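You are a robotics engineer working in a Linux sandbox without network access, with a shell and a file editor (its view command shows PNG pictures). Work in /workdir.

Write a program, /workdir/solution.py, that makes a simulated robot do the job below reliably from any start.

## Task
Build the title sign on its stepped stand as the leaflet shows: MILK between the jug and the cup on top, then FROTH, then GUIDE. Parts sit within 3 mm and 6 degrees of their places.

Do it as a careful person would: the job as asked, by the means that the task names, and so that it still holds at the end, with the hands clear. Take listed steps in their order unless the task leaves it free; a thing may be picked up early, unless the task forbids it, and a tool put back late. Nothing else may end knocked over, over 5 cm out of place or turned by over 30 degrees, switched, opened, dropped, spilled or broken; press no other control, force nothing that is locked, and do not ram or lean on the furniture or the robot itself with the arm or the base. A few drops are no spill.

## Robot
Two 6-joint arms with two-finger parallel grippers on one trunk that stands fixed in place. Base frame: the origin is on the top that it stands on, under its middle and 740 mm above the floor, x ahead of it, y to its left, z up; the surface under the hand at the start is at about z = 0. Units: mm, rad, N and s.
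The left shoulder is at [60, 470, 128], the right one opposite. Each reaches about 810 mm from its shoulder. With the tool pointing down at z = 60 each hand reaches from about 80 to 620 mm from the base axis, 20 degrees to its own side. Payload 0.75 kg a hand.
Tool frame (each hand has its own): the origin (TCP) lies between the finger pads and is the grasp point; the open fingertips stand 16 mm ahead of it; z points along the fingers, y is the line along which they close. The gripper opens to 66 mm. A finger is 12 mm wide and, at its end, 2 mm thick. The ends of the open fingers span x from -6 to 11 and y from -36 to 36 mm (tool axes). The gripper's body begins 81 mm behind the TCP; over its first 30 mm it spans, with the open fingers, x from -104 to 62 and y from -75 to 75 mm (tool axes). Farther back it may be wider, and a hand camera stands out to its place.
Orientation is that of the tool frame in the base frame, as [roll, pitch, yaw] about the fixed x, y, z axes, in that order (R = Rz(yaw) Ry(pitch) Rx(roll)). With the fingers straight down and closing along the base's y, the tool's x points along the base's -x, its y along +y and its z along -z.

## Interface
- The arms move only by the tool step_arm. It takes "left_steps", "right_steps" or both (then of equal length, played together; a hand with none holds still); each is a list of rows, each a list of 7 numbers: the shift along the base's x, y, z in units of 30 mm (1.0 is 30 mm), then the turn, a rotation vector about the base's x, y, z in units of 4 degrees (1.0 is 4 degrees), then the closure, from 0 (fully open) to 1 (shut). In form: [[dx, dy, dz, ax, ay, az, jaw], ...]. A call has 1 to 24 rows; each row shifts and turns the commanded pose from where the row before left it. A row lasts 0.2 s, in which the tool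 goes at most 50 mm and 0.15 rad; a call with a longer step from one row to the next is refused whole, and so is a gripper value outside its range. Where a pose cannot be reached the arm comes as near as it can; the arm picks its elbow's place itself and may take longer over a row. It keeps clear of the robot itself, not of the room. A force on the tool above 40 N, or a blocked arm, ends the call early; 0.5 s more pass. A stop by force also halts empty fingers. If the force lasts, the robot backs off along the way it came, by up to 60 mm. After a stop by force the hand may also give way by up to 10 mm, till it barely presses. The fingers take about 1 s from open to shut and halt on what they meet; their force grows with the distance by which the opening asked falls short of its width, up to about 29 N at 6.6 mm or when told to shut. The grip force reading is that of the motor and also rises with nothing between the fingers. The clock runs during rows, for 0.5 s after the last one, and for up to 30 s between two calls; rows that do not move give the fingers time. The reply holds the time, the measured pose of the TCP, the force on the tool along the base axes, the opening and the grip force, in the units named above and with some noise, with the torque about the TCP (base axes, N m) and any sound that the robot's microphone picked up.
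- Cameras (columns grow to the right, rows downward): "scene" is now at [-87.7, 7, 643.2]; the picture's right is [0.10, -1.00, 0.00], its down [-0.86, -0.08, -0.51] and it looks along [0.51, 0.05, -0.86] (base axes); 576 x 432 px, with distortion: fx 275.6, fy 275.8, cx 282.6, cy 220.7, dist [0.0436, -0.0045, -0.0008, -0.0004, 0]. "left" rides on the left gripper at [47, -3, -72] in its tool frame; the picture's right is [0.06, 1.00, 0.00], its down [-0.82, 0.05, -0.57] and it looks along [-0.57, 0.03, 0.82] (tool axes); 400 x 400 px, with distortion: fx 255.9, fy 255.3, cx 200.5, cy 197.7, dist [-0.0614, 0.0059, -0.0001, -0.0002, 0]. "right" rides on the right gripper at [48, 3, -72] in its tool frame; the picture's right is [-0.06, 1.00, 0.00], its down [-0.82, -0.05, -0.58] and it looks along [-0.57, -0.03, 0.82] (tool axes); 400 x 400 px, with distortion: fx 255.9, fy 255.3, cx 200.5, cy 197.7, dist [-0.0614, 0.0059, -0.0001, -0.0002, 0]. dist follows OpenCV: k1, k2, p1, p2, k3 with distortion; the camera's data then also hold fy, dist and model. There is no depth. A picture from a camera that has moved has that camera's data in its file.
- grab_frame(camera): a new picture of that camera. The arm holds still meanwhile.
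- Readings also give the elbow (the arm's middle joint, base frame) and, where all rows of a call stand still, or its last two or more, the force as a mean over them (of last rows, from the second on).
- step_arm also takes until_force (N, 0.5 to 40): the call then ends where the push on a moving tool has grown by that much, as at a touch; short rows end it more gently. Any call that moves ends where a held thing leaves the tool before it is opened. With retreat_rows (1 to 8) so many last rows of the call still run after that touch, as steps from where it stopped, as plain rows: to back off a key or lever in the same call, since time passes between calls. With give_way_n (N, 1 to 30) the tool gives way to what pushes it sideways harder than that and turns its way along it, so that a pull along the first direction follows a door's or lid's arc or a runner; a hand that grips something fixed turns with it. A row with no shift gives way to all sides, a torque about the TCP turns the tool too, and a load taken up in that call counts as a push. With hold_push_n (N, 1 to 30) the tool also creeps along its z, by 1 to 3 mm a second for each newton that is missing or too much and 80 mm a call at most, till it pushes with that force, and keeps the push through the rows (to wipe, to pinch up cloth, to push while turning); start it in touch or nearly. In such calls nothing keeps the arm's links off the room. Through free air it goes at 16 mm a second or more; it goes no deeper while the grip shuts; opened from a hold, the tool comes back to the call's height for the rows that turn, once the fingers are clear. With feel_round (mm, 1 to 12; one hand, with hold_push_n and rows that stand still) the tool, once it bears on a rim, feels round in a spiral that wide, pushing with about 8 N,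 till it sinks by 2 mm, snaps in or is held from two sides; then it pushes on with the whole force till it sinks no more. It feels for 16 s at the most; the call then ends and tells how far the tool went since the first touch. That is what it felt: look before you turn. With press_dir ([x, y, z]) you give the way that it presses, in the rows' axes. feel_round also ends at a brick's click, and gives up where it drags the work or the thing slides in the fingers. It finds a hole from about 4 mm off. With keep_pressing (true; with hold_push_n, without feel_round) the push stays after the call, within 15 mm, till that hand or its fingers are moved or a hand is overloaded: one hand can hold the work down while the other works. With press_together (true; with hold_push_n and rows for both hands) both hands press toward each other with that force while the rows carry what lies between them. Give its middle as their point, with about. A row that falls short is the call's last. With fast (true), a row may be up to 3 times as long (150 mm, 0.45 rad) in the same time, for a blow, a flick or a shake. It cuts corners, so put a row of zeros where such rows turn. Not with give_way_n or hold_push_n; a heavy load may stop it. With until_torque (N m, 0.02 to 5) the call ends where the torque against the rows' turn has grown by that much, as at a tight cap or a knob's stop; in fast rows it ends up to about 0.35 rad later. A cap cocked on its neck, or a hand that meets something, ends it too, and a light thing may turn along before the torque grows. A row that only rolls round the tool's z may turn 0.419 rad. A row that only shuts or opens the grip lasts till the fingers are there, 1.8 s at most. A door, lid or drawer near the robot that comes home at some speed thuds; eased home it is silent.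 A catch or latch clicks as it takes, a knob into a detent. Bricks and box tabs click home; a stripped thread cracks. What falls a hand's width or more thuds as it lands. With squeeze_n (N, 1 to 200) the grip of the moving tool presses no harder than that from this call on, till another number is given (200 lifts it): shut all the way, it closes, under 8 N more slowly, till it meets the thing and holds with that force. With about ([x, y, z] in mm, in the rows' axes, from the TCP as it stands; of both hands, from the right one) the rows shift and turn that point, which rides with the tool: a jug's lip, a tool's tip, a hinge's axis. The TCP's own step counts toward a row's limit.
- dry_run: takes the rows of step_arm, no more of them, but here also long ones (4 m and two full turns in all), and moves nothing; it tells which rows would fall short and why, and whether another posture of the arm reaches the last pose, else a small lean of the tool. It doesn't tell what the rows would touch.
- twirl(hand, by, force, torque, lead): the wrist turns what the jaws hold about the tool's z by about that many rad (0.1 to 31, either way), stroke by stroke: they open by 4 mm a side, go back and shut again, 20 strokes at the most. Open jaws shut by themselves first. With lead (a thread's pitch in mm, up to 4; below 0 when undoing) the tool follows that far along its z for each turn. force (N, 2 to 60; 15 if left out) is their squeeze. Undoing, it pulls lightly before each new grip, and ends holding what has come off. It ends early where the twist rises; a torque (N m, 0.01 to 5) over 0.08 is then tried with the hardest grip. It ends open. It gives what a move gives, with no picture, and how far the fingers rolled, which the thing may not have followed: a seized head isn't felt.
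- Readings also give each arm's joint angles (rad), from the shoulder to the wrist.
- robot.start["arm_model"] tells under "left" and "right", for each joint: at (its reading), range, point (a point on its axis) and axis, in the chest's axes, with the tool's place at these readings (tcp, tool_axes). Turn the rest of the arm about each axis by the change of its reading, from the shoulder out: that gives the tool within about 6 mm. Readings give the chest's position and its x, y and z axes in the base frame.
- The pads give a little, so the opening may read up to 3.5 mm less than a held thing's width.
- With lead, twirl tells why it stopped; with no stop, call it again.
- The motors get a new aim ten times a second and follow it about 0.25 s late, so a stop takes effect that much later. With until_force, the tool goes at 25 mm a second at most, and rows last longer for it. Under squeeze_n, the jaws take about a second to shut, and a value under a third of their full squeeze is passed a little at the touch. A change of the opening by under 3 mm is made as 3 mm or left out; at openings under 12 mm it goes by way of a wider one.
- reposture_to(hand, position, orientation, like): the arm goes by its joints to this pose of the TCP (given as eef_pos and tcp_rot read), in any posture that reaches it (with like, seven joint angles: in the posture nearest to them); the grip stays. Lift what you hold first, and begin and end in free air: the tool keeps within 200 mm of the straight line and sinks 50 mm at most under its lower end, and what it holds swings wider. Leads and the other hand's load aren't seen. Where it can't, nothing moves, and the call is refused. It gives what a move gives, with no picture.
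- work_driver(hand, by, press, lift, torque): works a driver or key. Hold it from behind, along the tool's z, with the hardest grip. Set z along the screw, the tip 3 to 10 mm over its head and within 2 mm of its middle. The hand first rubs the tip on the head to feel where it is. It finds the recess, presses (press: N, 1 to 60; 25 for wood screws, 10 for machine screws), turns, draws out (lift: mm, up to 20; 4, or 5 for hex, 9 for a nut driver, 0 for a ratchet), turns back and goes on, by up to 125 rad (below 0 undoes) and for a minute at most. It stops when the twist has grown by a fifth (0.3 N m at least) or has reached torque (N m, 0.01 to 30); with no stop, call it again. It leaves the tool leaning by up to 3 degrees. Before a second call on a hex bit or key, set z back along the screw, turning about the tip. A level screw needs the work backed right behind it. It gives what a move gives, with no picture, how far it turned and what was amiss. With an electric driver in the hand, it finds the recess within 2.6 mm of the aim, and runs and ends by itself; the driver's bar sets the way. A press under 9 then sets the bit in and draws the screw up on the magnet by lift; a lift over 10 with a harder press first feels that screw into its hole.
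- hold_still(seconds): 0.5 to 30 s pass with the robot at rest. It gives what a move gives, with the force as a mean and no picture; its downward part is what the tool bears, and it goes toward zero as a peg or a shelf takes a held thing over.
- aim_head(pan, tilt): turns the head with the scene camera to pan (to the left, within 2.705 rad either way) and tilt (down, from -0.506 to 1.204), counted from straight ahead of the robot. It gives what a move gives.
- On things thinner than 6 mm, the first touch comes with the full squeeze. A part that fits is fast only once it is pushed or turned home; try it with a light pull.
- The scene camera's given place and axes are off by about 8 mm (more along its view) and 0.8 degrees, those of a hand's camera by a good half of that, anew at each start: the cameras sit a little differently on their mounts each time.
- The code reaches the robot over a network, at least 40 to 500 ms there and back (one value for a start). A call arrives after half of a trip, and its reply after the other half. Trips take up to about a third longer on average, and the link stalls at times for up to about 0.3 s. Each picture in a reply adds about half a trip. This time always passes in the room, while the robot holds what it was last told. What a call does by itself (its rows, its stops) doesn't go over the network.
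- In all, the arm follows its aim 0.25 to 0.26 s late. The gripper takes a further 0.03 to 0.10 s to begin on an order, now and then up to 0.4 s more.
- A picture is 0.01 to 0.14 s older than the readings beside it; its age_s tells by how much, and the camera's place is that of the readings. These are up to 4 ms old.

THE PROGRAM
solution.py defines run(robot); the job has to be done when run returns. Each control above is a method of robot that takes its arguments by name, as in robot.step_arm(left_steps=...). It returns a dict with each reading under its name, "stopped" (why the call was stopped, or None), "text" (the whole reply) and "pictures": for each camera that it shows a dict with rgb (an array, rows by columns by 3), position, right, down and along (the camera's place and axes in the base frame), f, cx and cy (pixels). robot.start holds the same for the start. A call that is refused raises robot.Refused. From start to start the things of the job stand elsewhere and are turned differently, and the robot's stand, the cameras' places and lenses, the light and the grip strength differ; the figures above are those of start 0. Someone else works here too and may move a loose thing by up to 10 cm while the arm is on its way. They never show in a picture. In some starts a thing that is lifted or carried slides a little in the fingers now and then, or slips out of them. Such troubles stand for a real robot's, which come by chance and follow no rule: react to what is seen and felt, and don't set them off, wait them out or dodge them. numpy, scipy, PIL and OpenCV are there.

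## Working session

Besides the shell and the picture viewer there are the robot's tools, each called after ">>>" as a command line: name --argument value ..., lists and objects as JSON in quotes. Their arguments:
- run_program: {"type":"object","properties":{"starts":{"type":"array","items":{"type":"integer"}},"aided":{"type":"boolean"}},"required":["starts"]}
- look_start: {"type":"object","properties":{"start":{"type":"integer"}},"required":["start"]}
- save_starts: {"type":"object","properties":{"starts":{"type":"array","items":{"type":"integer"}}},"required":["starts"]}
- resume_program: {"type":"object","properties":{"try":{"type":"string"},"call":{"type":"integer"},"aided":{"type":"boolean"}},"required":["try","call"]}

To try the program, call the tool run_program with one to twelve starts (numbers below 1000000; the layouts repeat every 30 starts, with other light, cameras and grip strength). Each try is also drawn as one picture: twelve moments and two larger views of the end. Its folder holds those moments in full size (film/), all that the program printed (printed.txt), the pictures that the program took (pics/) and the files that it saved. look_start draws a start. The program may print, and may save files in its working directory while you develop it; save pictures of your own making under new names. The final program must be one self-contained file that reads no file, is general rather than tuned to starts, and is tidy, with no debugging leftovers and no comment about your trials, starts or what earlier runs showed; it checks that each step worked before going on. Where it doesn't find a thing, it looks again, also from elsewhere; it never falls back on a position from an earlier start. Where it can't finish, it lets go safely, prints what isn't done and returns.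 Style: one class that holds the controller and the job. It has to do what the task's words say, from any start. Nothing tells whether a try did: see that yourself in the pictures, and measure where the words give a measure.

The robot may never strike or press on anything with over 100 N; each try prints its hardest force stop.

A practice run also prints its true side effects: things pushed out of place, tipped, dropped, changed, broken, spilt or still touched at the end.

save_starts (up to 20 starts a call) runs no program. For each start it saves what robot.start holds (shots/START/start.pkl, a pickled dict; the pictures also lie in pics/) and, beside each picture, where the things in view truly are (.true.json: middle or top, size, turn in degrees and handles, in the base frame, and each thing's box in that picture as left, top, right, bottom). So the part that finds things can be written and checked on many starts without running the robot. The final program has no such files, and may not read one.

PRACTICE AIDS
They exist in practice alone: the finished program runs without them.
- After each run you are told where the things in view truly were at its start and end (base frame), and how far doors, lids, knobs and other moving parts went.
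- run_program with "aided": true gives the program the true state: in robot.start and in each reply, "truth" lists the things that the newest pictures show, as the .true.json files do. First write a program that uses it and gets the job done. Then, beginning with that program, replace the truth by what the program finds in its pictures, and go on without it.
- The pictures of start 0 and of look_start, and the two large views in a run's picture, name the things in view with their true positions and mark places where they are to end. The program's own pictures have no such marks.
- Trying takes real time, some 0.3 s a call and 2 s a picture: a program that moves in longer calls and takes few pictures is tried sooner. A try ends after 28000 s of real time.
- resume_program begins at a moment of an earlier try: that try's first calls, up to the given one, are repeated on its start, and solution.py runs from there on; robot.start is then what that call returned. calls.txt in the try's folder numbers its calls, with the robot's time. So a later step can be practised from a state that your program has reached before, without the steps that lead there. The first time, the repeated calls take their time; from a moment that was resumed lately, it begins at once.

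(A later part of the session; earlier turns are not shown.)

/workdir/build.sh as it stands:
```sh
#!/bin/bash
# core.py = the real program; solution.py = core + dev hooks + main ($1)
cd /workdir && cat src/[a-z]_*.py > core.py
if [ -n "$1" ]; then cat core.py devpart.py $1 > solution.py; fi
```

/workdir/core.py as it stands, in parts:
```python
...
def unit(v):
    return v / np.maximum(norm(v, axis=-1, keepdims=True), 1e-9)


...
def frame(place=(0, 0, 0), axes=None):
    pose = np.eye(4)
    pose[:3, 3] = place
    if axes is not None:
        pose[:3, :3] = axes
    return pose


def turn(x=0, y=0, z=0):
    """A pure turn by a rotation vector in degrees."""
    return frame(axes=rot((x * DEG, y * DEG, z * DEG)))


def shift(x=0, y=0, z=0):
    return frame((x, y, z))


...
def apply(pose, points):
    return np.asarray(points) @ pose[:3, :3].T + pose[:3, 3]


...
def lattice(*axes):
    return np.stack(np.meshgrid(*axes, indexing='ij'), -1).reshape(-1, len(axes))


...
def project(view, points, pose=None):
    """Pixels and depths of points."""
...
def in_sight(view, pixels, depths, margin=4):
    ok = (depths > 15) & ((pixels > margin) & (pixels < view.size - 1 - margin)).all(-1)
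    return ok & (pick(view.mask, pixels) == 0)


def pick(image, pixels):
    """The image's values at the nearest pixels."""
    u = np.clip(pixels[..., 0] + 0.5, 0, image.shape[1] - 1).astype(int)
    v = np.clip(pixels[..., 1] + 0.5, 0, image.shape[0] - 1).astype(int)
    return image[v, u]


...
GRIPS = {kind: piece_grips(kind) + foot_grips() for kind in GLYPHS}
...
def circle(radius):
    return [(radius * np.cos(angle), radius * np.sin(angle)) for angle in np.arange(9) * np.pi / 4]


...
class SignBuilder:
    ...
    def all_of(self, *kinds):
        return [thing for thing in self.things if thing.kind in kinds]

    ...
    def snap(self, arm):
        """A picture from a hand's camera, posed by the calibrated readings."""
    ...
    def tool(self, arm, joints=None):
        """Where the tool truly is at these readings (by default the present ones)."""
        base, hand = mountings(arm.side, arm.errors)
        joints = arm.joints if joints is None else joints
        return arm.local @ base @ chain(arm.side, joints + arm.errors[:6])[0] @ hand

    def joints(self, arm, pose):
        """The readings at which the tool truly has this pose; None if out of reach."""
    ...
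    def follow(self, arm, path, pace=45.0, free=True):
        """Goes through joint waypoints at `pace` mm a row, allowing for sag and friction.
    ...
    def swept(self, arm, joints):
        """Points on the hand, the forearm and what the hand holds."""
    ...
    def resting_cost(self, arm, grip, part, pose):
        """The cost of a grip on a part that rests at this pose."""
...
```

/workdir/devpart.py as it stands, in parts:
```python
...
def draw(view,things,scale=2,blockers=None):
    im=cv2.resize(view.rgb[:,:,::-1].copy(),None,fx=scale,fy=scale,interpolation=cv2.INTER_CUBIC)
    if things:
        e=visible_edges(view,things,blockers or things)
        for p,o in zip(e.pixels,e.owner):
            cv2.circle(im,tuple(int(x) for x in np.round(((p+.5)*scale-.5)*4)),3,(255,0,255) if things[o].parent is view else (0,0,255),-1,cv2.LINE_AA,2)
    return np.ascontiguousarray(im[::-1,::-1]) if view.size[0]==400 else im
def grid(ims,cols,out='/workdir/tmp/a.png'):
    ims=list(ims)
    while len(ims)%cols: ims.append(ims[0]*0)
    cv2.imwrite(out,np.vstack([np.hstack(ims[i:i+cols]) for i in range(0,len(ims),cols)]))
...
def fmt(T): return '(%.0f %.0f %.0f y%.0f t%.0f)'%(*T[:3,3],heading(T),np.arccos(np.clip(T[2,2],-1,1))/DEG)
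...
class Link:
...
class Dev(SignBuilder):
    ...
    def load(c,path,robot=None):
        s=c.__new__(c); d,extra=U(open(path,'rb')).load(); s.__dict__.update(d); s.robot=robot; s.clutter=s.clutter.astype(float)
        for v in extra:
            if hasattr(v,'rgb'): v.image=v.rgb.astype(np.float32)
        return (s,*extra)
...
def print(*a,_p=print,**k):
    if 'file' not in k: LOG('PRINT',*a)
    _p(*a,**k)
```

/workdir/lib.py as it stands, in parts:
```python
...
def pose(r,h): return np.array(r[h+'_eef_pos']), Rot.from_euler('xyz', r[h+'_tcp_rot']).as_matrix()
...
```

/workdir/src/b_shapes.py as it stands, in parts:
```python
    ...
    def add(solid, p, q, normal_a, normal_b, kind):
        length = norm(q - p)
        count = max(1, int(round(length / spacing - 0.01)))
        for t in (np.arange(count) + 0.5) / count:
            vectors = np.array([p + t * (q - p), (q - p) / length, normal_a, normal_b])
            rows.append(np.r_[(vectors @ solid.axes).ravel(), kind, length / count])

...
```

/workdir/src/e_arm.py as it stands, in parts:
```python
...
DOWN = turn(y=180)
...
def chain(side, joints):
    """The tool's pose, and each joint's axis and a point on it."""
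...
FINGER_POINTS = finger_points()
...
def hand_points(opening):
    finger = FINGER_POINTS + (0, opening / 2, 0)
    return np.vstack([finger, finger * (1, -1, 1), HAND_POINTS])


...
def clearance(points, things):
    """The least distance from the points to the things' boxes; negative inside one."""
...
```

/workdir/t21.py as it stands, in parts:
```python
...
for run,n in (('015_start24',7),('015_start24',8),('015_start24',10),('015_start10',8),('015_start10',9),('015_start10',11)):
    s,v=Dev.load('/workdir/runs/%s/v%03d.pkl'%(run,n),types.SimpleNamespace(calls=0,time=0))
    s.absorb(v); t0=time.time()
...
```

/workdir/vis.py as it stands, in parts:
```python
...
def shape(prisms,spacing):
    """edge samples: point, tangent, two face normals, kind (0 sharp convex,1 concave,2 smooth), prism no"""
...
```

```bash
cd /workdir && cat > st.py <<'EOF'
"""compact per-part summary of a run's log: st.py RUNGLOB [filter]"""
import sys,glob,re
for d in sorted(glob.glob('/workdir/runs/'+sys.argv[1])):
    print('==',d.split('/')[-1]); cur=None; out=[]; view=0
    for l in open(d+'/log.txt'):
        w=l.split()
        if not w: continue
        if w[0]=='view': view=w[1]
        if w[0]=='PLAN':
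            m=re.match(r'PLAN (c\d+) t\d+ \(.*?\) (\S+) (\S)\S+ (final|spot)(.*) cost (\S+) f(\S+) lean (\S+)',l)
            out.append('%s v%s %s %s%s f%s/%s:'%(m[1],view,m[2],m[3],'' if m[4]=='final' else ' SPOT',m[7],m[8]))
        elif not out: out.append('')
        elif w[0]=='confirm' and float(w[4])<.55: out[-1]+=' ?%s%s@%s'%(w[1][:2],w[4][1:],view)
        elif w[0]=='held' and float(w[1])<.55: out[-1]+=' ?held%s@%s'%(w[1][1:],view)
        elif w[0].startswith('press'): out[-1]+=' %s%.0f'%('' if w[0] in('press1','press3') else 'o',float(l.split('->')[1].replace('[',' ').replace(']',' ').split()[2]))
        elif w[0]=='misfit': out[-1]+=' =%s%s'%(w[2][1:],' OFF@'+view if w[-1]=='True' else '')
        elif w[0]=='PRINT': out[-1]+=' !'+' '.join(w[2:9])+'@'+str(view)
        elif w[0]=='STOP': out[-1]+=' STOP'+w[2]
    for o in out:
        if len(sys.argv)<3 or re.search(sys.argv[2],o): print(o[:230])
EOF
python3 st.py '016_start1'; python3 st.py 016_start11 | head -42
```

```text
== 016_start1

c44 v18 rail5 r f1/0: 8 o3 o1 0 =.86
c71 v26 rail5 r f1/10: 8 o4 o1 -0 =.87
c105 v34 rail6 r f1/20: 8 o4 o2 1 =.89
c131 v41 I l SPOT f1/0: 1
c152 v46 I r f1/30: 6 1 =.84
c182 v53 L r f1/20: 12 o10 o10 4 1 =.88
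c215 v62 M r f1/30: 2 1 =.93
c240 v70 K r f1/38: 3 -0 =.88
c266 v78 jug r f1/38: ?st.54@82 7 0 =.86 !no way to bring the cup to@86 !no way to bring the cup to@89 !no way to bring the cup to@92 !no way to bring the cup to@95 !no way to bring the cup to@98 !no way to bring the cup to@101
c327 v101 O r f-1/0: 3 1 =.89
c356 v109 R r f1/10: 5 -0 =.88
c386 v117 T r f1/0: ?ra.21@122 !the rail5 is not where it was@122
c408 v125 T r f1/0: ?ra.32@127 !the rail5 is not where it was@127
c420 v130 T r f1/0: ?ra.28@132 !the rail5 is not where it was@132
c432 v135 T r f1/0: ?ra.27@137 !the rail5 is not where it was@137
c444 v140 T r f1/0: ?ra.33@142 !the rail5 is not where it was@142
c456 v145 T r f1/0: ?ra.27@147 !the rail5 is not where it was@147
c460 v147 F r SPOT f1/0: 1
c468 v149 F l f-1/30: ?ra.33@154 !the rail5 is not where it was@154
c494 v157 F l f-1/30: ?ra.32@159 !the rail5 is not where it was@159
c506 v162 F l f-1/30: ?ra.33@164 !the rail5 is not where it was@164
c518 v167 F l f-1/30: ?ra.32@169 !the rail5 is not where it was@169
c530 v172 F l f-1/30: ?ra.36@174 !the rail5 is not where it was@174
c542 v177 F l f-1/30: ?ra.37@179 !the rail5 is not where it was@179
c546 v179 H l SPOT f-1/30: 1
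c555 v181 H l SPOT f1/10: 0
c576 v186 H r f-1/10: ?ra.25@191 !the rail5 is not where it was@191
c602 v194 H r f-1/10: ?ra.25@196 !the rail5 is not where it was@196
c614 v199 H r f-1/10: ?ra.25@201 !the rail5 is not where it was@201
c626 v204 H r f-1/10: ?ra.25@206 !the rail5 is not where it was@206
c638 v209 H r f-1/10: ?ra.25@211 !the rail5 is not where it was@211
c650 v214 H r f-1/10: ?ra.29@216 !the rail5 is not where it was@216
c654 v216 I r f-1/10: 3 1 =.90
c669 v221 U r f1/10: 6 -0 =.87
c695 v229 D l SPOT f1/0: 1
c715 v234 D r f1/0: 5 0 =.85
c747 v242 G l f-1/10: 7 1 =.84
c778 v250 E l SPOT f1/0: ?held.54@253 -1
c796 v255 E r f1/0: 5 0 =.90 !done: ['cup', 'T', 'F', 'H']@263 !1711.2 calls 826 views 264 cpu 158@263
== 016_start11

c63 v18 rail5 r f1/0: ?ra.43@19 !the rail5 is not where it was@19
c94 v22 rail5 l f-1/10: ?st.52@27 13 o10 o5 o1 1 =.84
c145 v30 rail5 r f-1/10: 11 o5 o2 1 =.88
c176 v38 rail6 r f1/20: ?st.38@42 !the stand is not where it was@42
c196 v45 rail6 r f1/20: ?st.54@46 4 o1 1 =.89
c210 v49 I l f-1/30: 12 o8 1 =.73
c235 v56 L r f1/20: 12 o11 o11 5 1 o1 =.88
c270 v65 M r f1/38: 8 1 =.90
c293 v73 K l f-1/38: 9 o7 9 o1 =.79
c321 v81 jug r f1/38: ?st.42@85 !the stand is not where it was@85
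c342 v88 jug r f1/38: 4 0 =.89
c374 v93 cup r SPOT f0/49: STOP379 !the arm was stopped: stopped in row@94 !no clear way@94
c406 v97 cup r SPOT f0/49: !no clear way@97
c430 v100 cup r SPOT f0/49: !no clear way@100
c454 v103 cup r SPOT f0/49: !no clear way@103
c478 v106 cup r SPOT f0/49: !no clear way@106
c478 v106 O r f1/10: ?st.50@110 !the stand is not where it was@110
c500 v113 O r f1/10: ?st.48@114 !the stand is not where it was@114
c510 v117 O r f1/10: STOP511 !the part slipped out of the fingers@117 !searching: no place to look from@129 !searching: no place to look from@129 !searching: no place to look from@135 !searching: no place to look from@135 !searchi
c778 v226 R r f1/10: ?st.52@230 3 1 o1 =.81 OFF@234 !the R does not sit right@234
c815 v237 R l f-1/10: ?ra.34@242 !the rail5 is not where it was@242
c838 v245 R l f-1/10: ?st.51@246 ?ra.33@247 !the rail5 is not where it was@247
c850 v250 R l f-1/10: ?st.47@251 !the stand is not where it was@251
c860 v254 R l f-1/10: ?st.54@255 ?ra.37@256 !the rail5 is not where it was@256
c872 v259 R l f-1/10: ?st.51@260 ?ra.34@261 !the rail5 is not where it was@261
c876 v261 T l SPOT f-1/10: 1
c886 v263 T r f1/0: ?ra.25@268 !the rail5 is not where it was@268
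c908 v271 T r f1/0: ?ra.35@273 !the rail5 is not where it was@273
c920 v276 T r f1/0: ?ra.39@278 !the rail5 is not where it was@278
c932 v281 T r f1/0: ?ra.38@283 !the rail5 is not where it was@283
c944 v286 T r f1/0: ?ra.41@288 !the rail5 is not where it was@288
c956 v291 T r f1/0: ?ra.38@293 !the rail5 is not where it was@293
c960 v293 F r SPOT f1/0: 1
c968 v295 F l f-1/0: ?st.46@299 !the stand is not where it was@299
c992 v302 F l f-1/0: ?st.46@303 !the stand is not where it was@303
c1002 v306 F l f-1/0: ?st.46@307 !the stand is not where it was@307
c1012 v310 F l f-1/0: ?st.46@311 !the stand is not where it was@311
c1022 v314 F l f-1/0: ?st.47@315 !the stand is not where it was@315
c1032 v318 F l f-1/0: ?st.44@319 !the stand is not where it was@319
c1034 v319 H l SPOT f-1/0: -0
```

```bash
cd /workdir && cat > dd.py <<'EOF'
"""dd.py cols size RUN:idx,idx ...  (prefix r = raw picture)"""
import sys,cv2,glob
from harness import *
sz=int(sys.argv[2]); ims=[]
for a in sys.argv[3:]:
    r,idx=a.split(':'); run=glob.glob('/workdir/runs/'+r)[0]
    for i in idx.split(','):
        if i[0]=='r':
            s,v=Dev.load(f'{run}/v{int(i[1:]):03d}.pkl'); im=draw(v,[])
        else: im=cv2.imread(f'{run}/d{int(i):03d}.jpg')
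        ims.append(cv2.resize(im,(sz,sz),interpolation=cv2.INTER_AREA))
grid(ims,int(sys.argv[1]))
EOF
python3 dd.py 3 560 016_start1:122,154,191 016_start11:94,234,299
```

```text
(no output)
```

View /workdir/tmp/a.png

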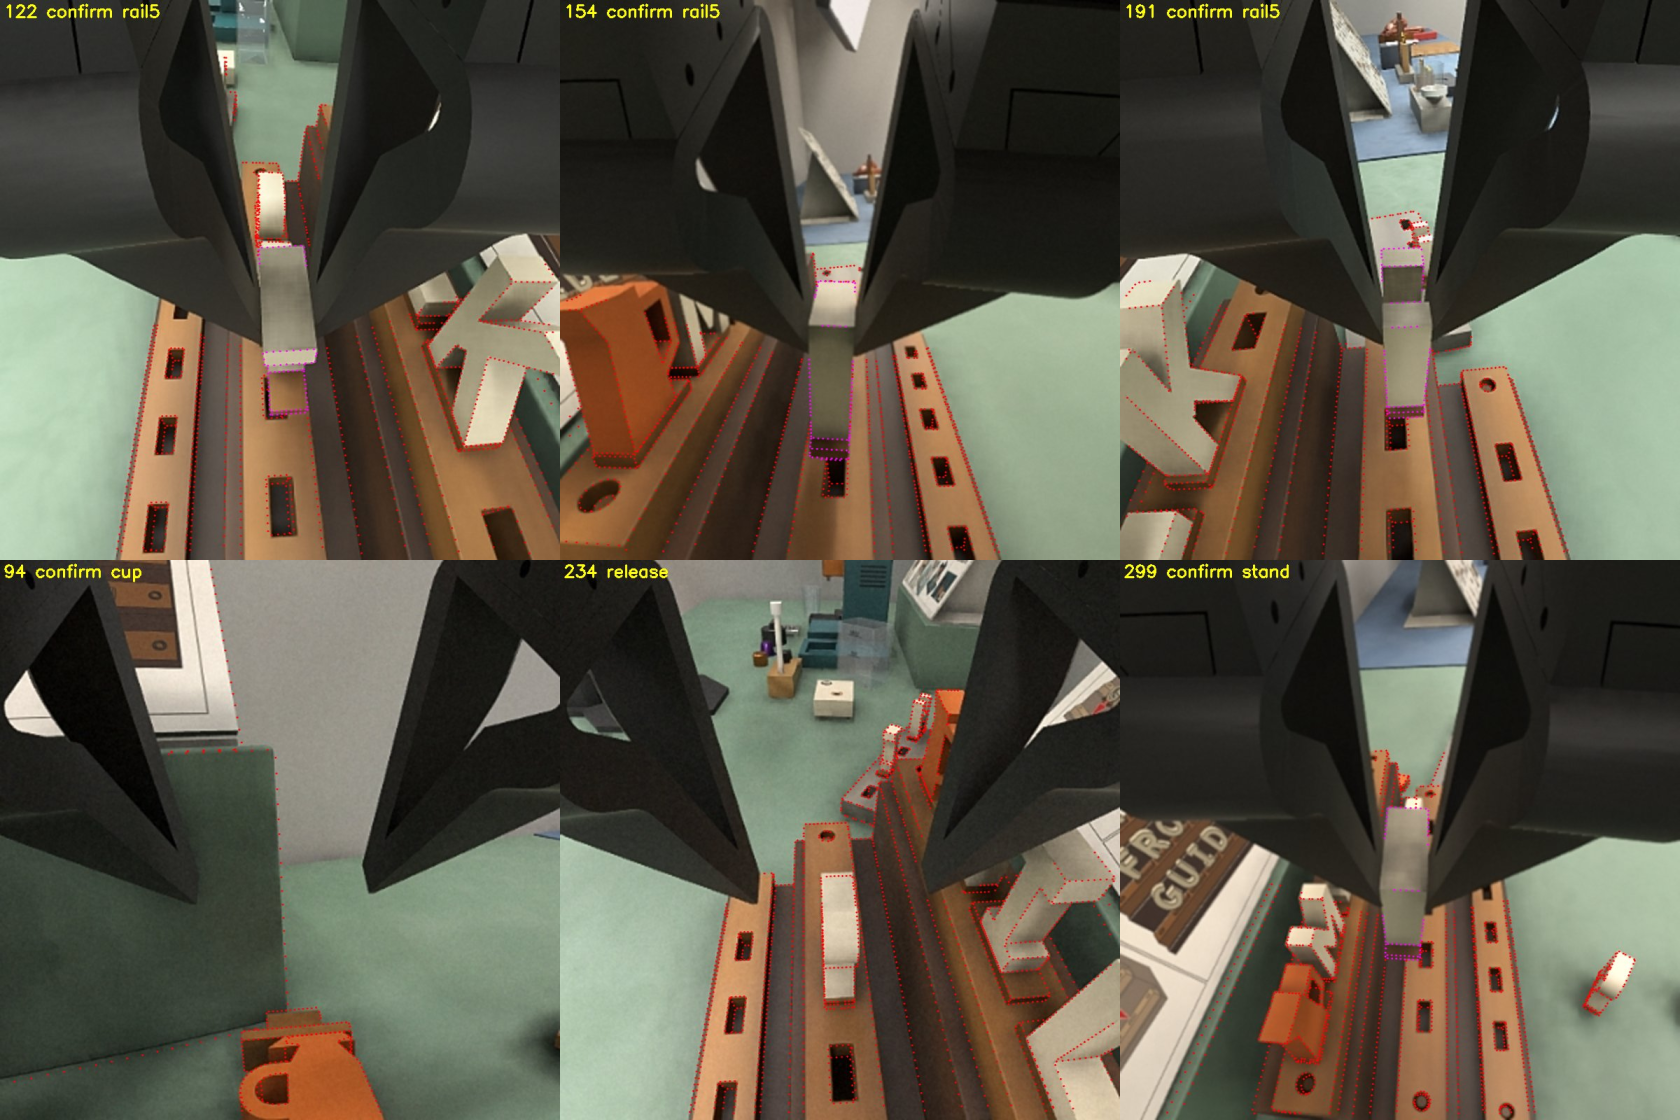

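```bash
cd /workdir && grep -n -A14 "PLAN c374" runs/016_start11/log.txt | cut -c1-200; grep -n "cup" runs/016_start11/log.txt | head -5 | cut -c1-250; grep -n "cup" runs/016_start1/log.txt | head -4 | cut -c1-250; grep -A8 "PLAN c510" runs/016_start11/log.txt | cut -c1-200; sed -n '376,382p;511,512p' runs/016_start11/calls.txt | cut -c1-200; python3 dd.py 4 480 016_start11:r2,r93,r97,r119,r118,r120,r121,r122
```

```text
302:PLAN c374 t513 (0, 5) cup right spot (215 0 11 y-120 t0) cost 57.9 f0 lean 49 at [ 0.  0. -0.] cpu 2.2
303-  view 94 r take c377 t524 sc 0.71 [-0.2 -0.1  0.4  0.   0.  -0. ] low:
304-     confirm cup 0.69 -> 0.69
305-STOP call 379 stopped in row 2 (right hand): the force on the tool passed its limit at 40 N (the readings are from after the stop); the commanded pose is now the me
306-PRINT Setback: the arm was stopped: stopped in row 2 (right hand): the force on the tool passed its limit at 40 N (the readings are from after the stop); the commanded pose is now the measured one
307-PRINT Setback: no clear way
308-  view 95 h head_survey c384 t536 sc 0.67 [-0.2  0.1 -0.3 -0.   0.   0. ] low:
309-  view 96 h head_survey c386 t538 sc 0.66 [-0.   0.2  0.1 -0.   0.1 -0. ] low: leaflet 0.47/324
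310-  view 97 h head_survey c388 t540 sc 0.68 [-0.1 -0.3  0.1  0.1 -0.1  0. ] low:
311-PLAN c406 t540 (0, 5) cup right spot (215 0 11 y-120 t0) cost 68.9 f0 lean 49 at [ 0.  0. -0.] cpu 2.1
312-PRINT Setback: no clear way
313-  view 98 h head_survey c408 t548 sc 0.67 [ 0.   0.2 -0.3 -0.  -0.   0. ] low:
314-  view 99 h head_survey c410 t550 sc 0.65 [ 0.   0.1  0.2 -0.   0.1 -0. ] low: leaflet 0.46/324
315-  view 100 h head_survey c412 t553 sc 0.67 [-0.  -0.2  0.1  0.1 -0.1  0. ] low:
316-PLAN c430 t553 (0, 5) cup right spot (215 0 11 y-120 t0) cost 79.9 f0 lean 49 at [ 0.  0. -0.] cpu 2.1
34:     identify jug 75 0.76 (184 -133 11 y-179 t0); jug 75 0.77 (184 -133 11 y-179 t0); jug -9 0.31 (172 -124 11 y-84 t0); cup -13 0.26 (173 -131 11 y-89 t0);
36:     identify jug 87 0.80 (184 -134 11 y-179 t0); jug 87 0.80 (184 -134 11 y-179 t0); jug 86 0.80 (184 -134 11 y-179 t0); cup -7 0.33 (171 -130 11 y-76 t0);
41:     identify cup 63 0.77 (450 -257 6 y77 t90); cup 63 0.77 (450 -257 6 y77 t90); cup -2 0.37 (450 -253 6 y86 t90); cup -3 0.37 (445 -263 6 y61 t90);
42:     + cup (450 -257 6 y77 t90)
302:PLAN c374 t513 (0, 5) cup right spot (215 0 11 y-120 t0) cost 57.9 f0 lean 49 at [ 0.  0. -0.] cpu 2.2
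34:     identify jug 77 0.74 (247 -258 11 y104 t0); jug 76 0.74 (247 -258 11 y104 t0); cup -4 0.37 (247 -259 11 y104 t0); jug -13 0.28 (287 -254 6 y19 t90);
39:     identify cup 48 0.69 (513 -275 11 y-103 t0); cup 48 0.69 (513 -275 11 y-103 t0); cup 2 0.40 (516 -264 11 y76 t0); cup -1 0.38 (516 -264 11 y77 t0);
41:     identify cup 46 0.68 (513 -276 11 y-103 t0); cup 46 0.67 (513 -275 11 y-103 t0); cup 12 0.50 (521 -288 11 y170 t0); cup 4 0.42 (542 -285 6 y-100 t90);
42:     + cup (513 -275 11 y-103 t0)
PLAN c510 t632 (1, 2) O right final cost 0.0 f1 lean 10 at [ 6.  0. 33.] cpu 0.0
STOP call 511 stopped in row 15 (right hand): the held thing left the tool; the commanded pose is now the measured one
PRINT Setback: the part slipped out of the fingers
  view 118 h head_survey c515 t643 sc 0.69 [-0.  -0.1 -0.3 -0.  -0.   0. ] low:
  view 119 h head_survey c517 t645 sc 0.66 [-0.1  0.   0.1 -0.   0.1 -0. ] low: leaflet 0.46/322
  view 120 h head_survey c519 t648 sc 0.67 [ 0.  -0.3  0.1  0.1 -0.1  0.1] low:
  view 121 r find_pieces c521 t651 sc 0.81 [ 0.4 -0.5 -0.4 -0.1 -0.1 -0. ] low:
  view 122 l find_pieces c524 t657 sc 0.75 [ 0.8 -0.2 -0.1  0.  -0.   0.1] low:
  view 123 h head_survey c527 t662 sc 0.69 [ 0.  -0.1 -0.2 -0.  -0.   0. ] low:
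376 524.5 s step_arm
377 524.5 s grab_frame
378 526.1 s step_arm
379 527.3 s step_arm
380 528.5 s step_arm
381 530.3 s step_arm
382 534.2 s step_arm
511 636.4 s step_arm
512 637.6 s step_arm
```

View /workdir/tmp/a.png

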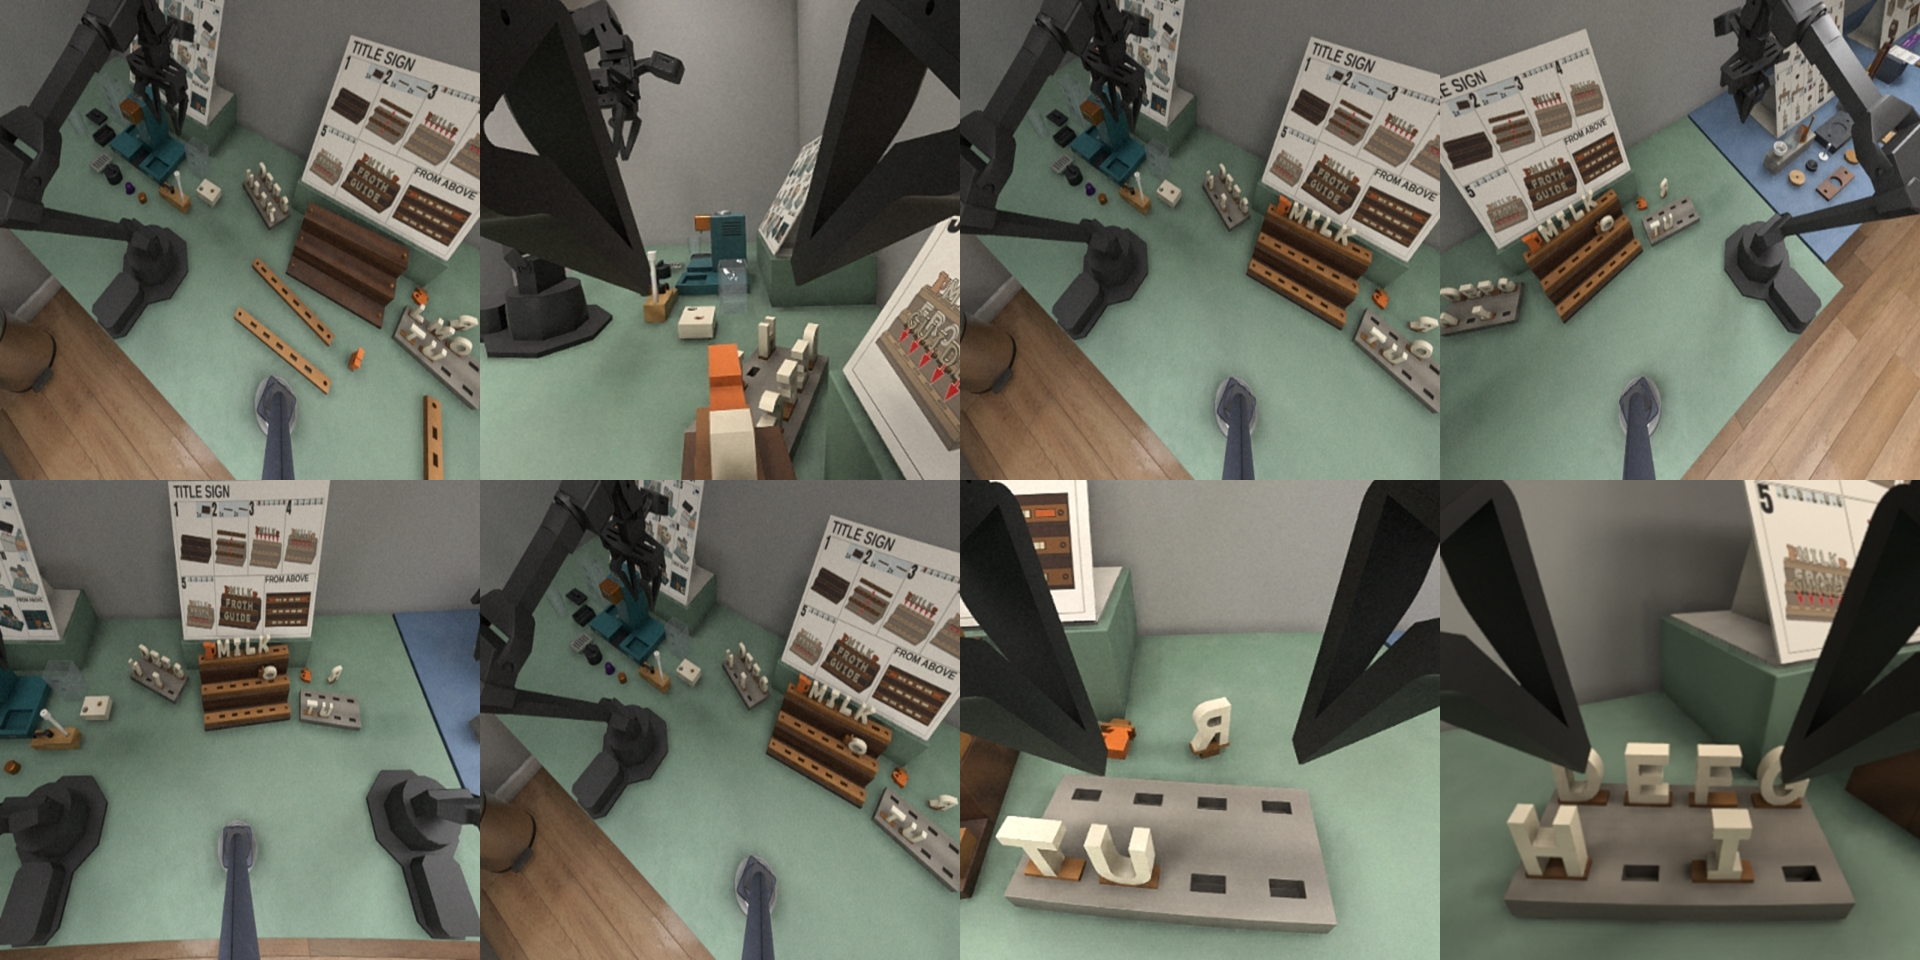

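```bash
cd /workdir && cat > t25.py <<'EOF'
from harness import *
run='/workdir/runs/016_start11/'
s,v=Dev.load(run+'v118.pkl')
def plan_img(s,v,z=0):
    g=lattice(np.arange(-160,760,1.5),np.arange(-800,800,1.5),[z]); px,d=project(v,g)
    im=(pick(v.rgb,px)*in_sight(v,px,d)[:,None]).reshape(len(np.arange(-160,760,1.5)),-1,3)[...,::-1].astype(np.uint8)
    return np.ascontiguousarray(im)
im=plan_img(s,v); c=cv2.resize(s.clutter.astype(np.float32),im.shape[1::-1],interpolation=0)
col=cv2.applyColorMap(np.clip(c,0,255).astype(np.uint8),cv2.COLORMAP_JET)*(c>0)[...,None]
col=np.ascontiguousarray(col.astype(np.uint8))
for f in sorted(glob.glob(run+'v*.pkl')):
    t,w=Dev.load(f)
    if w.arm is not None:
        p=t.tool(w.arm)[:3,3]
        if abs(p[1])>440 and w.arm.side>0: print(f[-7:-4],p.round(),round(t.swept(w.arm,w.arm.joints)[:,2].min()),end='; ')
        for x in(im,col): cv2.circle(x,(int((p[1]+800)/1.5),int((p[0]+160)/1.5)),3,(255,255,255),-1)
cv2.imwrite('/workdir/tmp/a.png',np.vstack([im[::-1,::-1][:520],col[::-1,::-1][:520]]))
EOF
python3 t25.py | cut -c1-1200
```

```text
133 [331. 442. 101.] 85; 142 [292. 581.  98.] 81; 143 [331. 557. 146.] 128; 144 [460. 569. 135.] 117; 145 [404. 578. 150.] 132; 146 [315. 479. 108.] 91; 147 [368. 525.  98.] 81; 148 [390. 540. 100.] 81; 165 [333. 444.  98.] 81; 173 [182. 473. 172.] 156; 175 [448. 541. 138.] 120; 176 [413. 544. 149.] 131; 177 [362. 532. 141.] 123; 178 [334. 472. 108.] 90; 180 [296. 510. 148.] 130; 181 [316. 458. 102.] 84; 182 [430. 543. 141.] 123; 183 [443. 599. 143.] 125; 184 [388. 520. 111.] 93; 185 [412. 529. 111.] 93; 186 [306. 615. 136.] 117; 187 [265. 445. 144.] 126; 188 [195. 521. 165.] 147; 214 [183. 473. 172.] 156; 215 [330. 580. 140.] 122; 216 [317. 555. 145.] 126; 217 [289. 482. 147.] 129; 218 [399.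 548. 133.] 115; 219 [291. 560. 108.] 91; 220 [448. 620. 133.] 115; 221 [398. 648. 149.] 131; 222 [243. 597. 147.] 128; 
```

View /workdir/tmp/a.png

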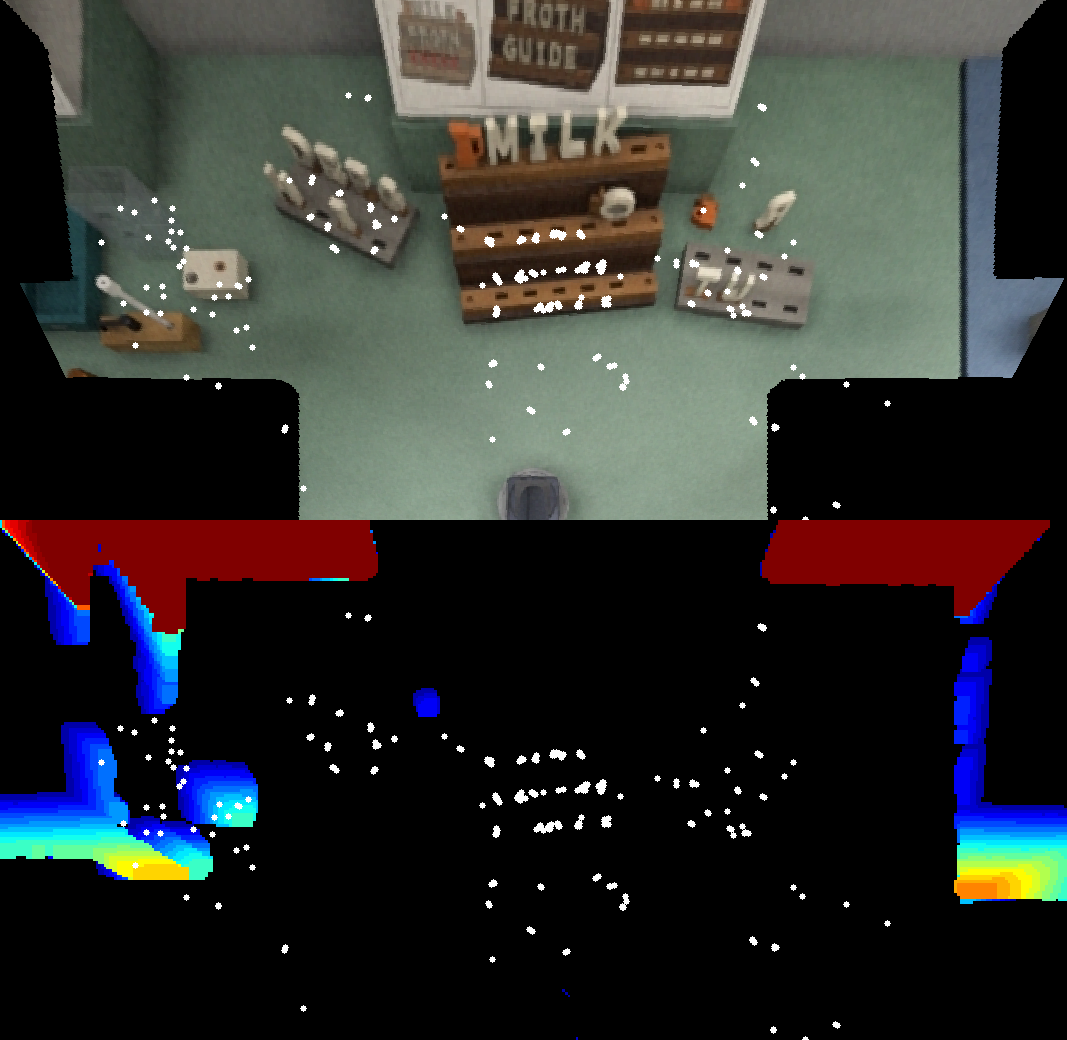

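```bash
cd /workdir && cat > t26.py <<'EOF'
from harness import *
run='/workdir/runs/016_start11/'
s,v=Dev.load(run+'v094.pkl',types.SimpleNamespace(calls=0,time=0,dry_run=lambda **k:{'text':''})); arm=s.arms[1]; cup=s.all_of('cup')[0]
print(fmt(cup.pose),[t.kind+fmt(t.pose) for t in s.things if norm(t.pose[:2,3]-cup.pose[:2,3])<260 and t.parent is None or t.kind in 'TUO'])
T=cup.pose@arm.grip.entry; print(T.round(2),arm.joints,s.joints(arm,T))
for h in(45,30,22,0):
    pts=apply(shift(z=h)@T,hand_points(50)); print(h,sorted((round(float(clearance(pts,[t])),1),t.kind) for t in s.things+s.obstacles if t is not cup)[:3],pts[:,2].min())
    print(chain(arm.side,s.joints(arm,shift(z=h)@T))[2][2:5].round())
for a in s.arms:
  for g in GRIPS['cup']:
    c=s.resting_cost(a,g,cup,cup.pose)
    if c<np.inf: print(a.name,g.facing,(cup.pose@g.entry)[:3,2],c)
EOF
python3 t26.py; ls runs/016_start11/film | head -20; ls runs/016_start11/pics | sed -n 1,3p
```

```text
(450 -257 6 y77 t90) ['stand(362 -31 -0 y-84 t0)', 'leaflet(476 -41 -1 y-90 t0)', 'rack(324 -310 -0 y-99 t0)', 'O(348 -337 20 y-99 t0)', 'T(307 -237 20 y-99 t0)', 'U(300 -283 20 y-99 t0)', 'cup(450 -257 6 y77 t90)', 'R(414 -343 11 y106 t0)']
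[[  -0.73    0.23    0.64  442.2 ]
 [   0.17    0.97   -0.15 -255.54]
 [  -0.66    0.     -0.75   19.66]
 [   0.      0.      0.      1.  ]] [ 0.79  0.22  2.04 -1.07  0.74  1.81] [ 0.78  0.33  2.08 -1.19  0.64  1.97]
45 [(5.2, 'rail6'), (7.4, 'leaflet'), (9.3, 'stand')] 47.12081867487811
[[ 148. -383.  408.]
 [ 148. -383.  408.]
 [ 312. -221.  216.]]
30 [(3.5, 'stand'), (3.7, 'rail6'), (7.4, 'leaflet')] 32.120818674878116
[[ 155. -376.  403.]
 [ 155. -376.  403.]
 [ 312. -221.  200.]]
22 [(1.2, 'stand'), (3.8, 'rail6'), (7.4, 'leaflet')] 24.120818674878116
[[ 159. -373.  401.]
 [ 159. -373.  401.]
 [ 312. -221.  192.]]
0 [(-0.4, 'rail5'), (1.0, 'stand'), (4.0, 'rail6')] 2.120818674878116
[[ 169. -362.  393.]
 [ 169. -362.  393.]
 [ 312. -221.  170.]]
right 0 [ 0.64 -0.15 -0.75] 16.036939561805838
00_0s.png
01_705s.png
02_1233s.png
03_1350s.png
04_1429s.png
05_1522s.png
06_1557s.png
07_1650s.png
08_1688s.png
09_1709s.png
10_1824s.png
11_1929s.png
000_left.json
000_left.png
000_right.json
```

```bash
cd /workdir && cat > t27.py <<'EOF'
from harness import *
ims=[]
def crop(s,v,arm,half,k):
    T=s.tool(arm); pts=apply(T,hand_points(arm.width)); px,d=project(v,pts); c=project(v,apply(T,(0,0,-90)))[0]
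    M=np.array([[k,0,240-k*c[0]],[0,k,240-k*c[1]]]); im=cv2.warpAffine(v.rgb[...,::-1].copy(),M,(480,480),flags=cv2.INTER_CUBIC)
    im=(255*(im/255.)**.5).astype(np.uint8); raw=im.copy()
    for p in px: cv2.circle(im,tuple((M@np.r_[p,1]).astype(int)),1,(0,0,255),-1)
    f=(lambda a:np.ascontiguousarray(a[::-1,::-1])) if v.arm else (lambda a:a)
    return [f(raw),f(im)]
cands=[]
for run in ('016_start11','016_start0','016_start1'):
  for f in sorted(glob.glob('/workdir/runs/%s/v*.pkl'%run))[:110:1]:
    s,v=Dev.load(f)
    for arm in s.arms:
        if v.arm is arm: continue
        T=s.tool(arm); px,d=project(v,apply(T,[(0,0,16),(0,0,-160),(-100,0,-100),(0,80,-100),(0,-80,-100)]))
        ok=(px>5).all() and (px<v.size-5).all() and (d>50).all()
        if ok and (v.arm is None or pick(v.mask,px).sum()<=1): cands.append((d.mean(),f,arm.name,abs(unit(T[:3,3]-v.pose[:3,3])@T[:3,:3]).round(1)))
cands.sort(key=lambda c:c[0]); seen=set()
for d,f,n,dirn in cands:
    key=tuple((dirn*2).round())
    if key in seen: continue
    seen.add(key); s,v=Dev.load(f); print(f[-20:],n,round(d),dirn); ims+=crop(s,v,s.arms[n=='right'],0,d/256*1.7)
    if len(ims)>=8: break
grid(ims,4)
EOF
python3 t27.py
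```

```text
016_start11/v093.pkl left 479 [0.3 0.9 0.1]
/016_start1/v091.pkl right 489 [0.5 0.7 0.5]
```

View /workdir/tmp/a.png

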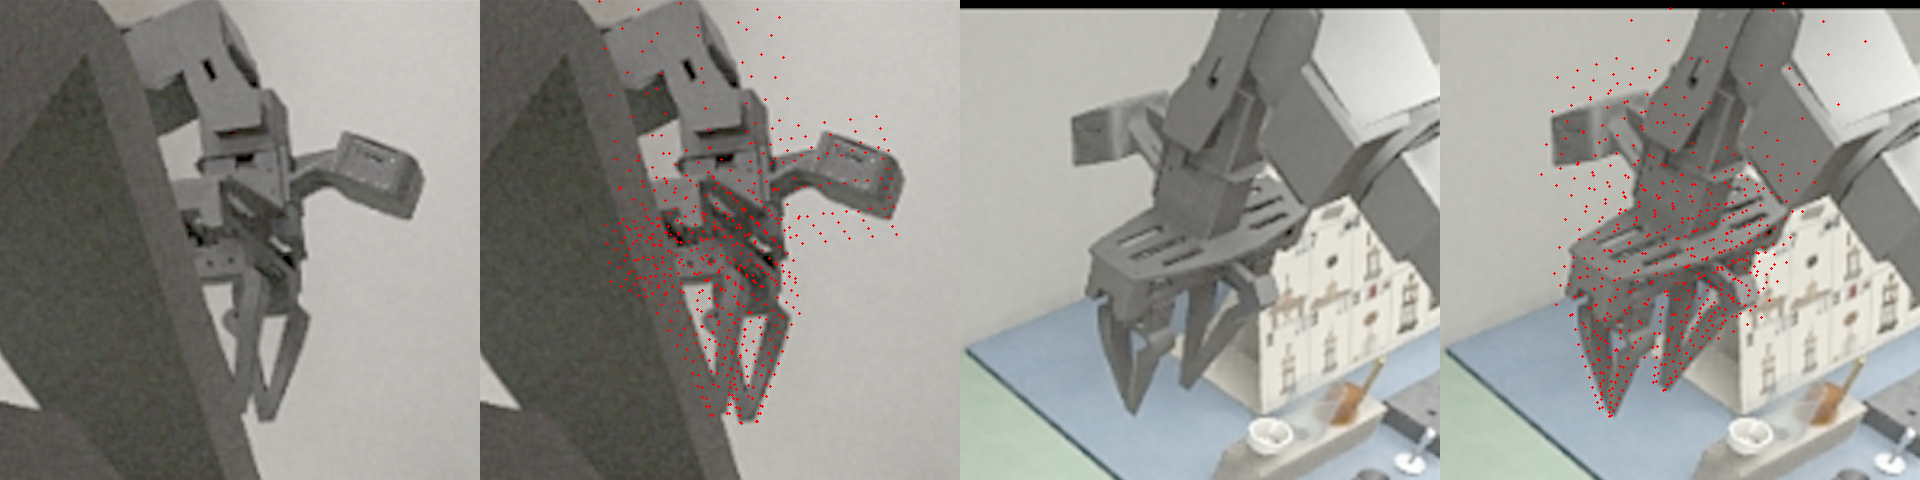

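```bash
cd /workdir && cat > main_hand.py <<'EOF'
def run(robot):
    s=Dev(Link(robot)); L,R=s.arms
    def go(arm,P):
        j=s.joints(arm,P); print(arm.name,j)
        s.follow(arm,[j])
    def cam(eye,yaw,dip): return frame(eye)@turn(z=yaw)@turn(y=120+dip)@frame(-R.mount[:3,3])
    go(R,shift(300,-350,350)@DOWN); go(R,cam((250,-130,345),80,0))
    for op in (28,):
        L.opening=op
        for yaw in (-10,-100,-190,-55):
            P=shift(290,100,250)@turn(z=yaw)@DOWN
            if s.joints(L,P) is None: print('no',yaw); continue
            go(L,P); s.snap(R)
    L.opening=66; go(L,shift(290,100,250)@turn(z=-100)@DOWN); s.snap(R)
    L.opening=28; go(L,shift(285,70,345)@turn(z=-100)@turn(y=90)); s.snap(R)
EOF
./build.sh main_hand.py
```

```text
(no output)
```

>>> run_program --starts '[0]' --aided true

```text
start 0: the program ran to its end; ended at 30 s after 14 calls; force stops 0; side effects: none; picture: runs/017_start0/film.png
truly, at the start (base frame, mm): stepped sign stand middle [400.0, 3.0, 59.0], turned -94.0 degrees; five-slot rail middle [175.0, 196.0, 8.0], turned -92.0 degrees; letter g middle [406.0, 210.0, 37.0], turned -99.0 degrees; letter u middle [431.0, -273.0, 38.0], turned -54.0 degrees; letter i middle [358.0, 264.0, 38.0], turned -99.0 degrees; letter d middle [428.0, 346.0, 38.0], turned -99.0 degrees; letter e middle [421.0, 301.0, 38.0], turned -99.0 degrees; five-slot rail middle [174.0, -181.0, 8.0], turned 73.0 degrees; letter f middle [413.0, 255.0, 38.0], turned -99.0 degrees; letter r middle [531.0, -314.0, 38.0], turned -54.0 degrees; letter o middle [504.0, -277.0, 37.0], turned -54.0 degrees; letter t middle [404.0, -235.0, 38.0], turned -54.0 degrees; letter h middle [373.0, 355.0, 38.0], turned -99.0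 degrees; six-slot rail middle [267.0, 27.0, 8.0], turned -91.0 degrees; wooden jug picture middle [268.0, -293.0, 29.0], turned -178.0 degrees; letter m middle [477.0, -240.0, 38.0], turned -54.0 degrees
truly, at the end (base frame, mm): stepped sign stand middle [400.0, 3.0, 59.0], turned -94.0 degrees; five-slot rail middle [175.0, 196.0, 8.0], turned -92.0 degrees; letter g middle [406.0, 210.0, 37.0], turned -99.0 degrees; letter u middle [431.0, -273.0, 38.0], turned -54.0 degrees; letter i middle [358.0, 264.0, 38.0], turned -99.0 degrees; letter d middle [428.0, 346.0, 38.0], turned -99.0 degrees; letter e middle [421.0, 301.0, 38.0], turned -99.0 degrees; five-slot rail middle [174.0, -181.0, 8.0], turned 73.0 degrees; letter f middle [413.0, 255.0, 38.0], turned -99.0 degrees; letter r middle [531.0, -314.0, 38.0], turned -54.0 degrees; letter o middle [504.0, -277.0, 37.0], turned -54.0 degrees; letter t middle [404.0, -235.0, 38.0], turned -54.0 degrees; letter h middle [373.0, 355.0, 38.0], turned -99.0 degrees; six-slot rail middle [267.0, 27.0, 8.0], turned -91.0 degrees; wooden jug picture middle [268.0, -293.0, 29.0], turned -178.0 degrees; letter m middle [477.0, -240.0, 38.0], turned -54.0 degrees
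right [ 0.46 -0.22  1.4  -0.    1.97  0.46]
right [ 0.96 -0.18  1.7   0.6   0.71 -0.71]
left [ 1.01  0.28  1.13 -0.    1.74  0.84]
left [ 1.01  0.28  1.13  0.    1.74 -0.73]
left [ 1.01  0.28  1.13  0.    1.74 -2.3 ]
left [ 1.01  0.28  1.13 -0.    1.74  0.05]
left [ 1.01  0.28  1.13  0.    1.74 -0.73]
left [ 0.66 -0.06  1.92  1.72  1.1  -1.9 ]
```

```bash
cd /workdir && cat > t28.py <<'EOF'
from harness import *
ims=[]
for f in sorted(glob.glob('/workdir/runs/017_start0/v*.pkl')):
    s,v=Dev.load(f); arm=s.arms[0]; T=s.tool(arm); pts=apply(T,hand_points(arm.width)); px,d=project(v,pts); c=project(v,apply(T,(0,0,-80)))[0]; k=2.1
    M=np.array([[k,0,300-k*c[0]],[0,k,300-k*c[1]]]); im=cv2.warpAffine(v.rgb[...,::-1].copy(),M,(600,600),flags=cv2.INTER_CUBIC)
    im=(255*np.clip(im/200.,0,1)**.5).astype(np.uint8)
    for lo,hi,col in (((-25,-75,-111),(25,75,-81),(0,0,255)),((35,-18,-100),(62,18,-68),(0,200,0)),((-104,-23,-140),(-30,23,-90),(255,0,0))):
        C=lattice(*zip(lo,hi)); P=project(v,apply(T,C))[0]@M[:,:2].T+M[:,2]
        for i in range(8):
            for j in range(i):
                if (C[i]!=C[j]).sum()==1: cv2.line(im,tuple(P[i].astype(int)),tuple(P[j].astype(int)),col,1)
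    for p in px[:2*len(FINGER_POINTS)]: cv2.circle(im,tuple((M@np.r_[p,1]).astype(int)),1,(0,255,255),-1)
    ims.append(np.ascontiguousarray(im[::-1,::-1]))
grid(ims,3)
EOF
python3 t28.py
```

```text
(no output)
```

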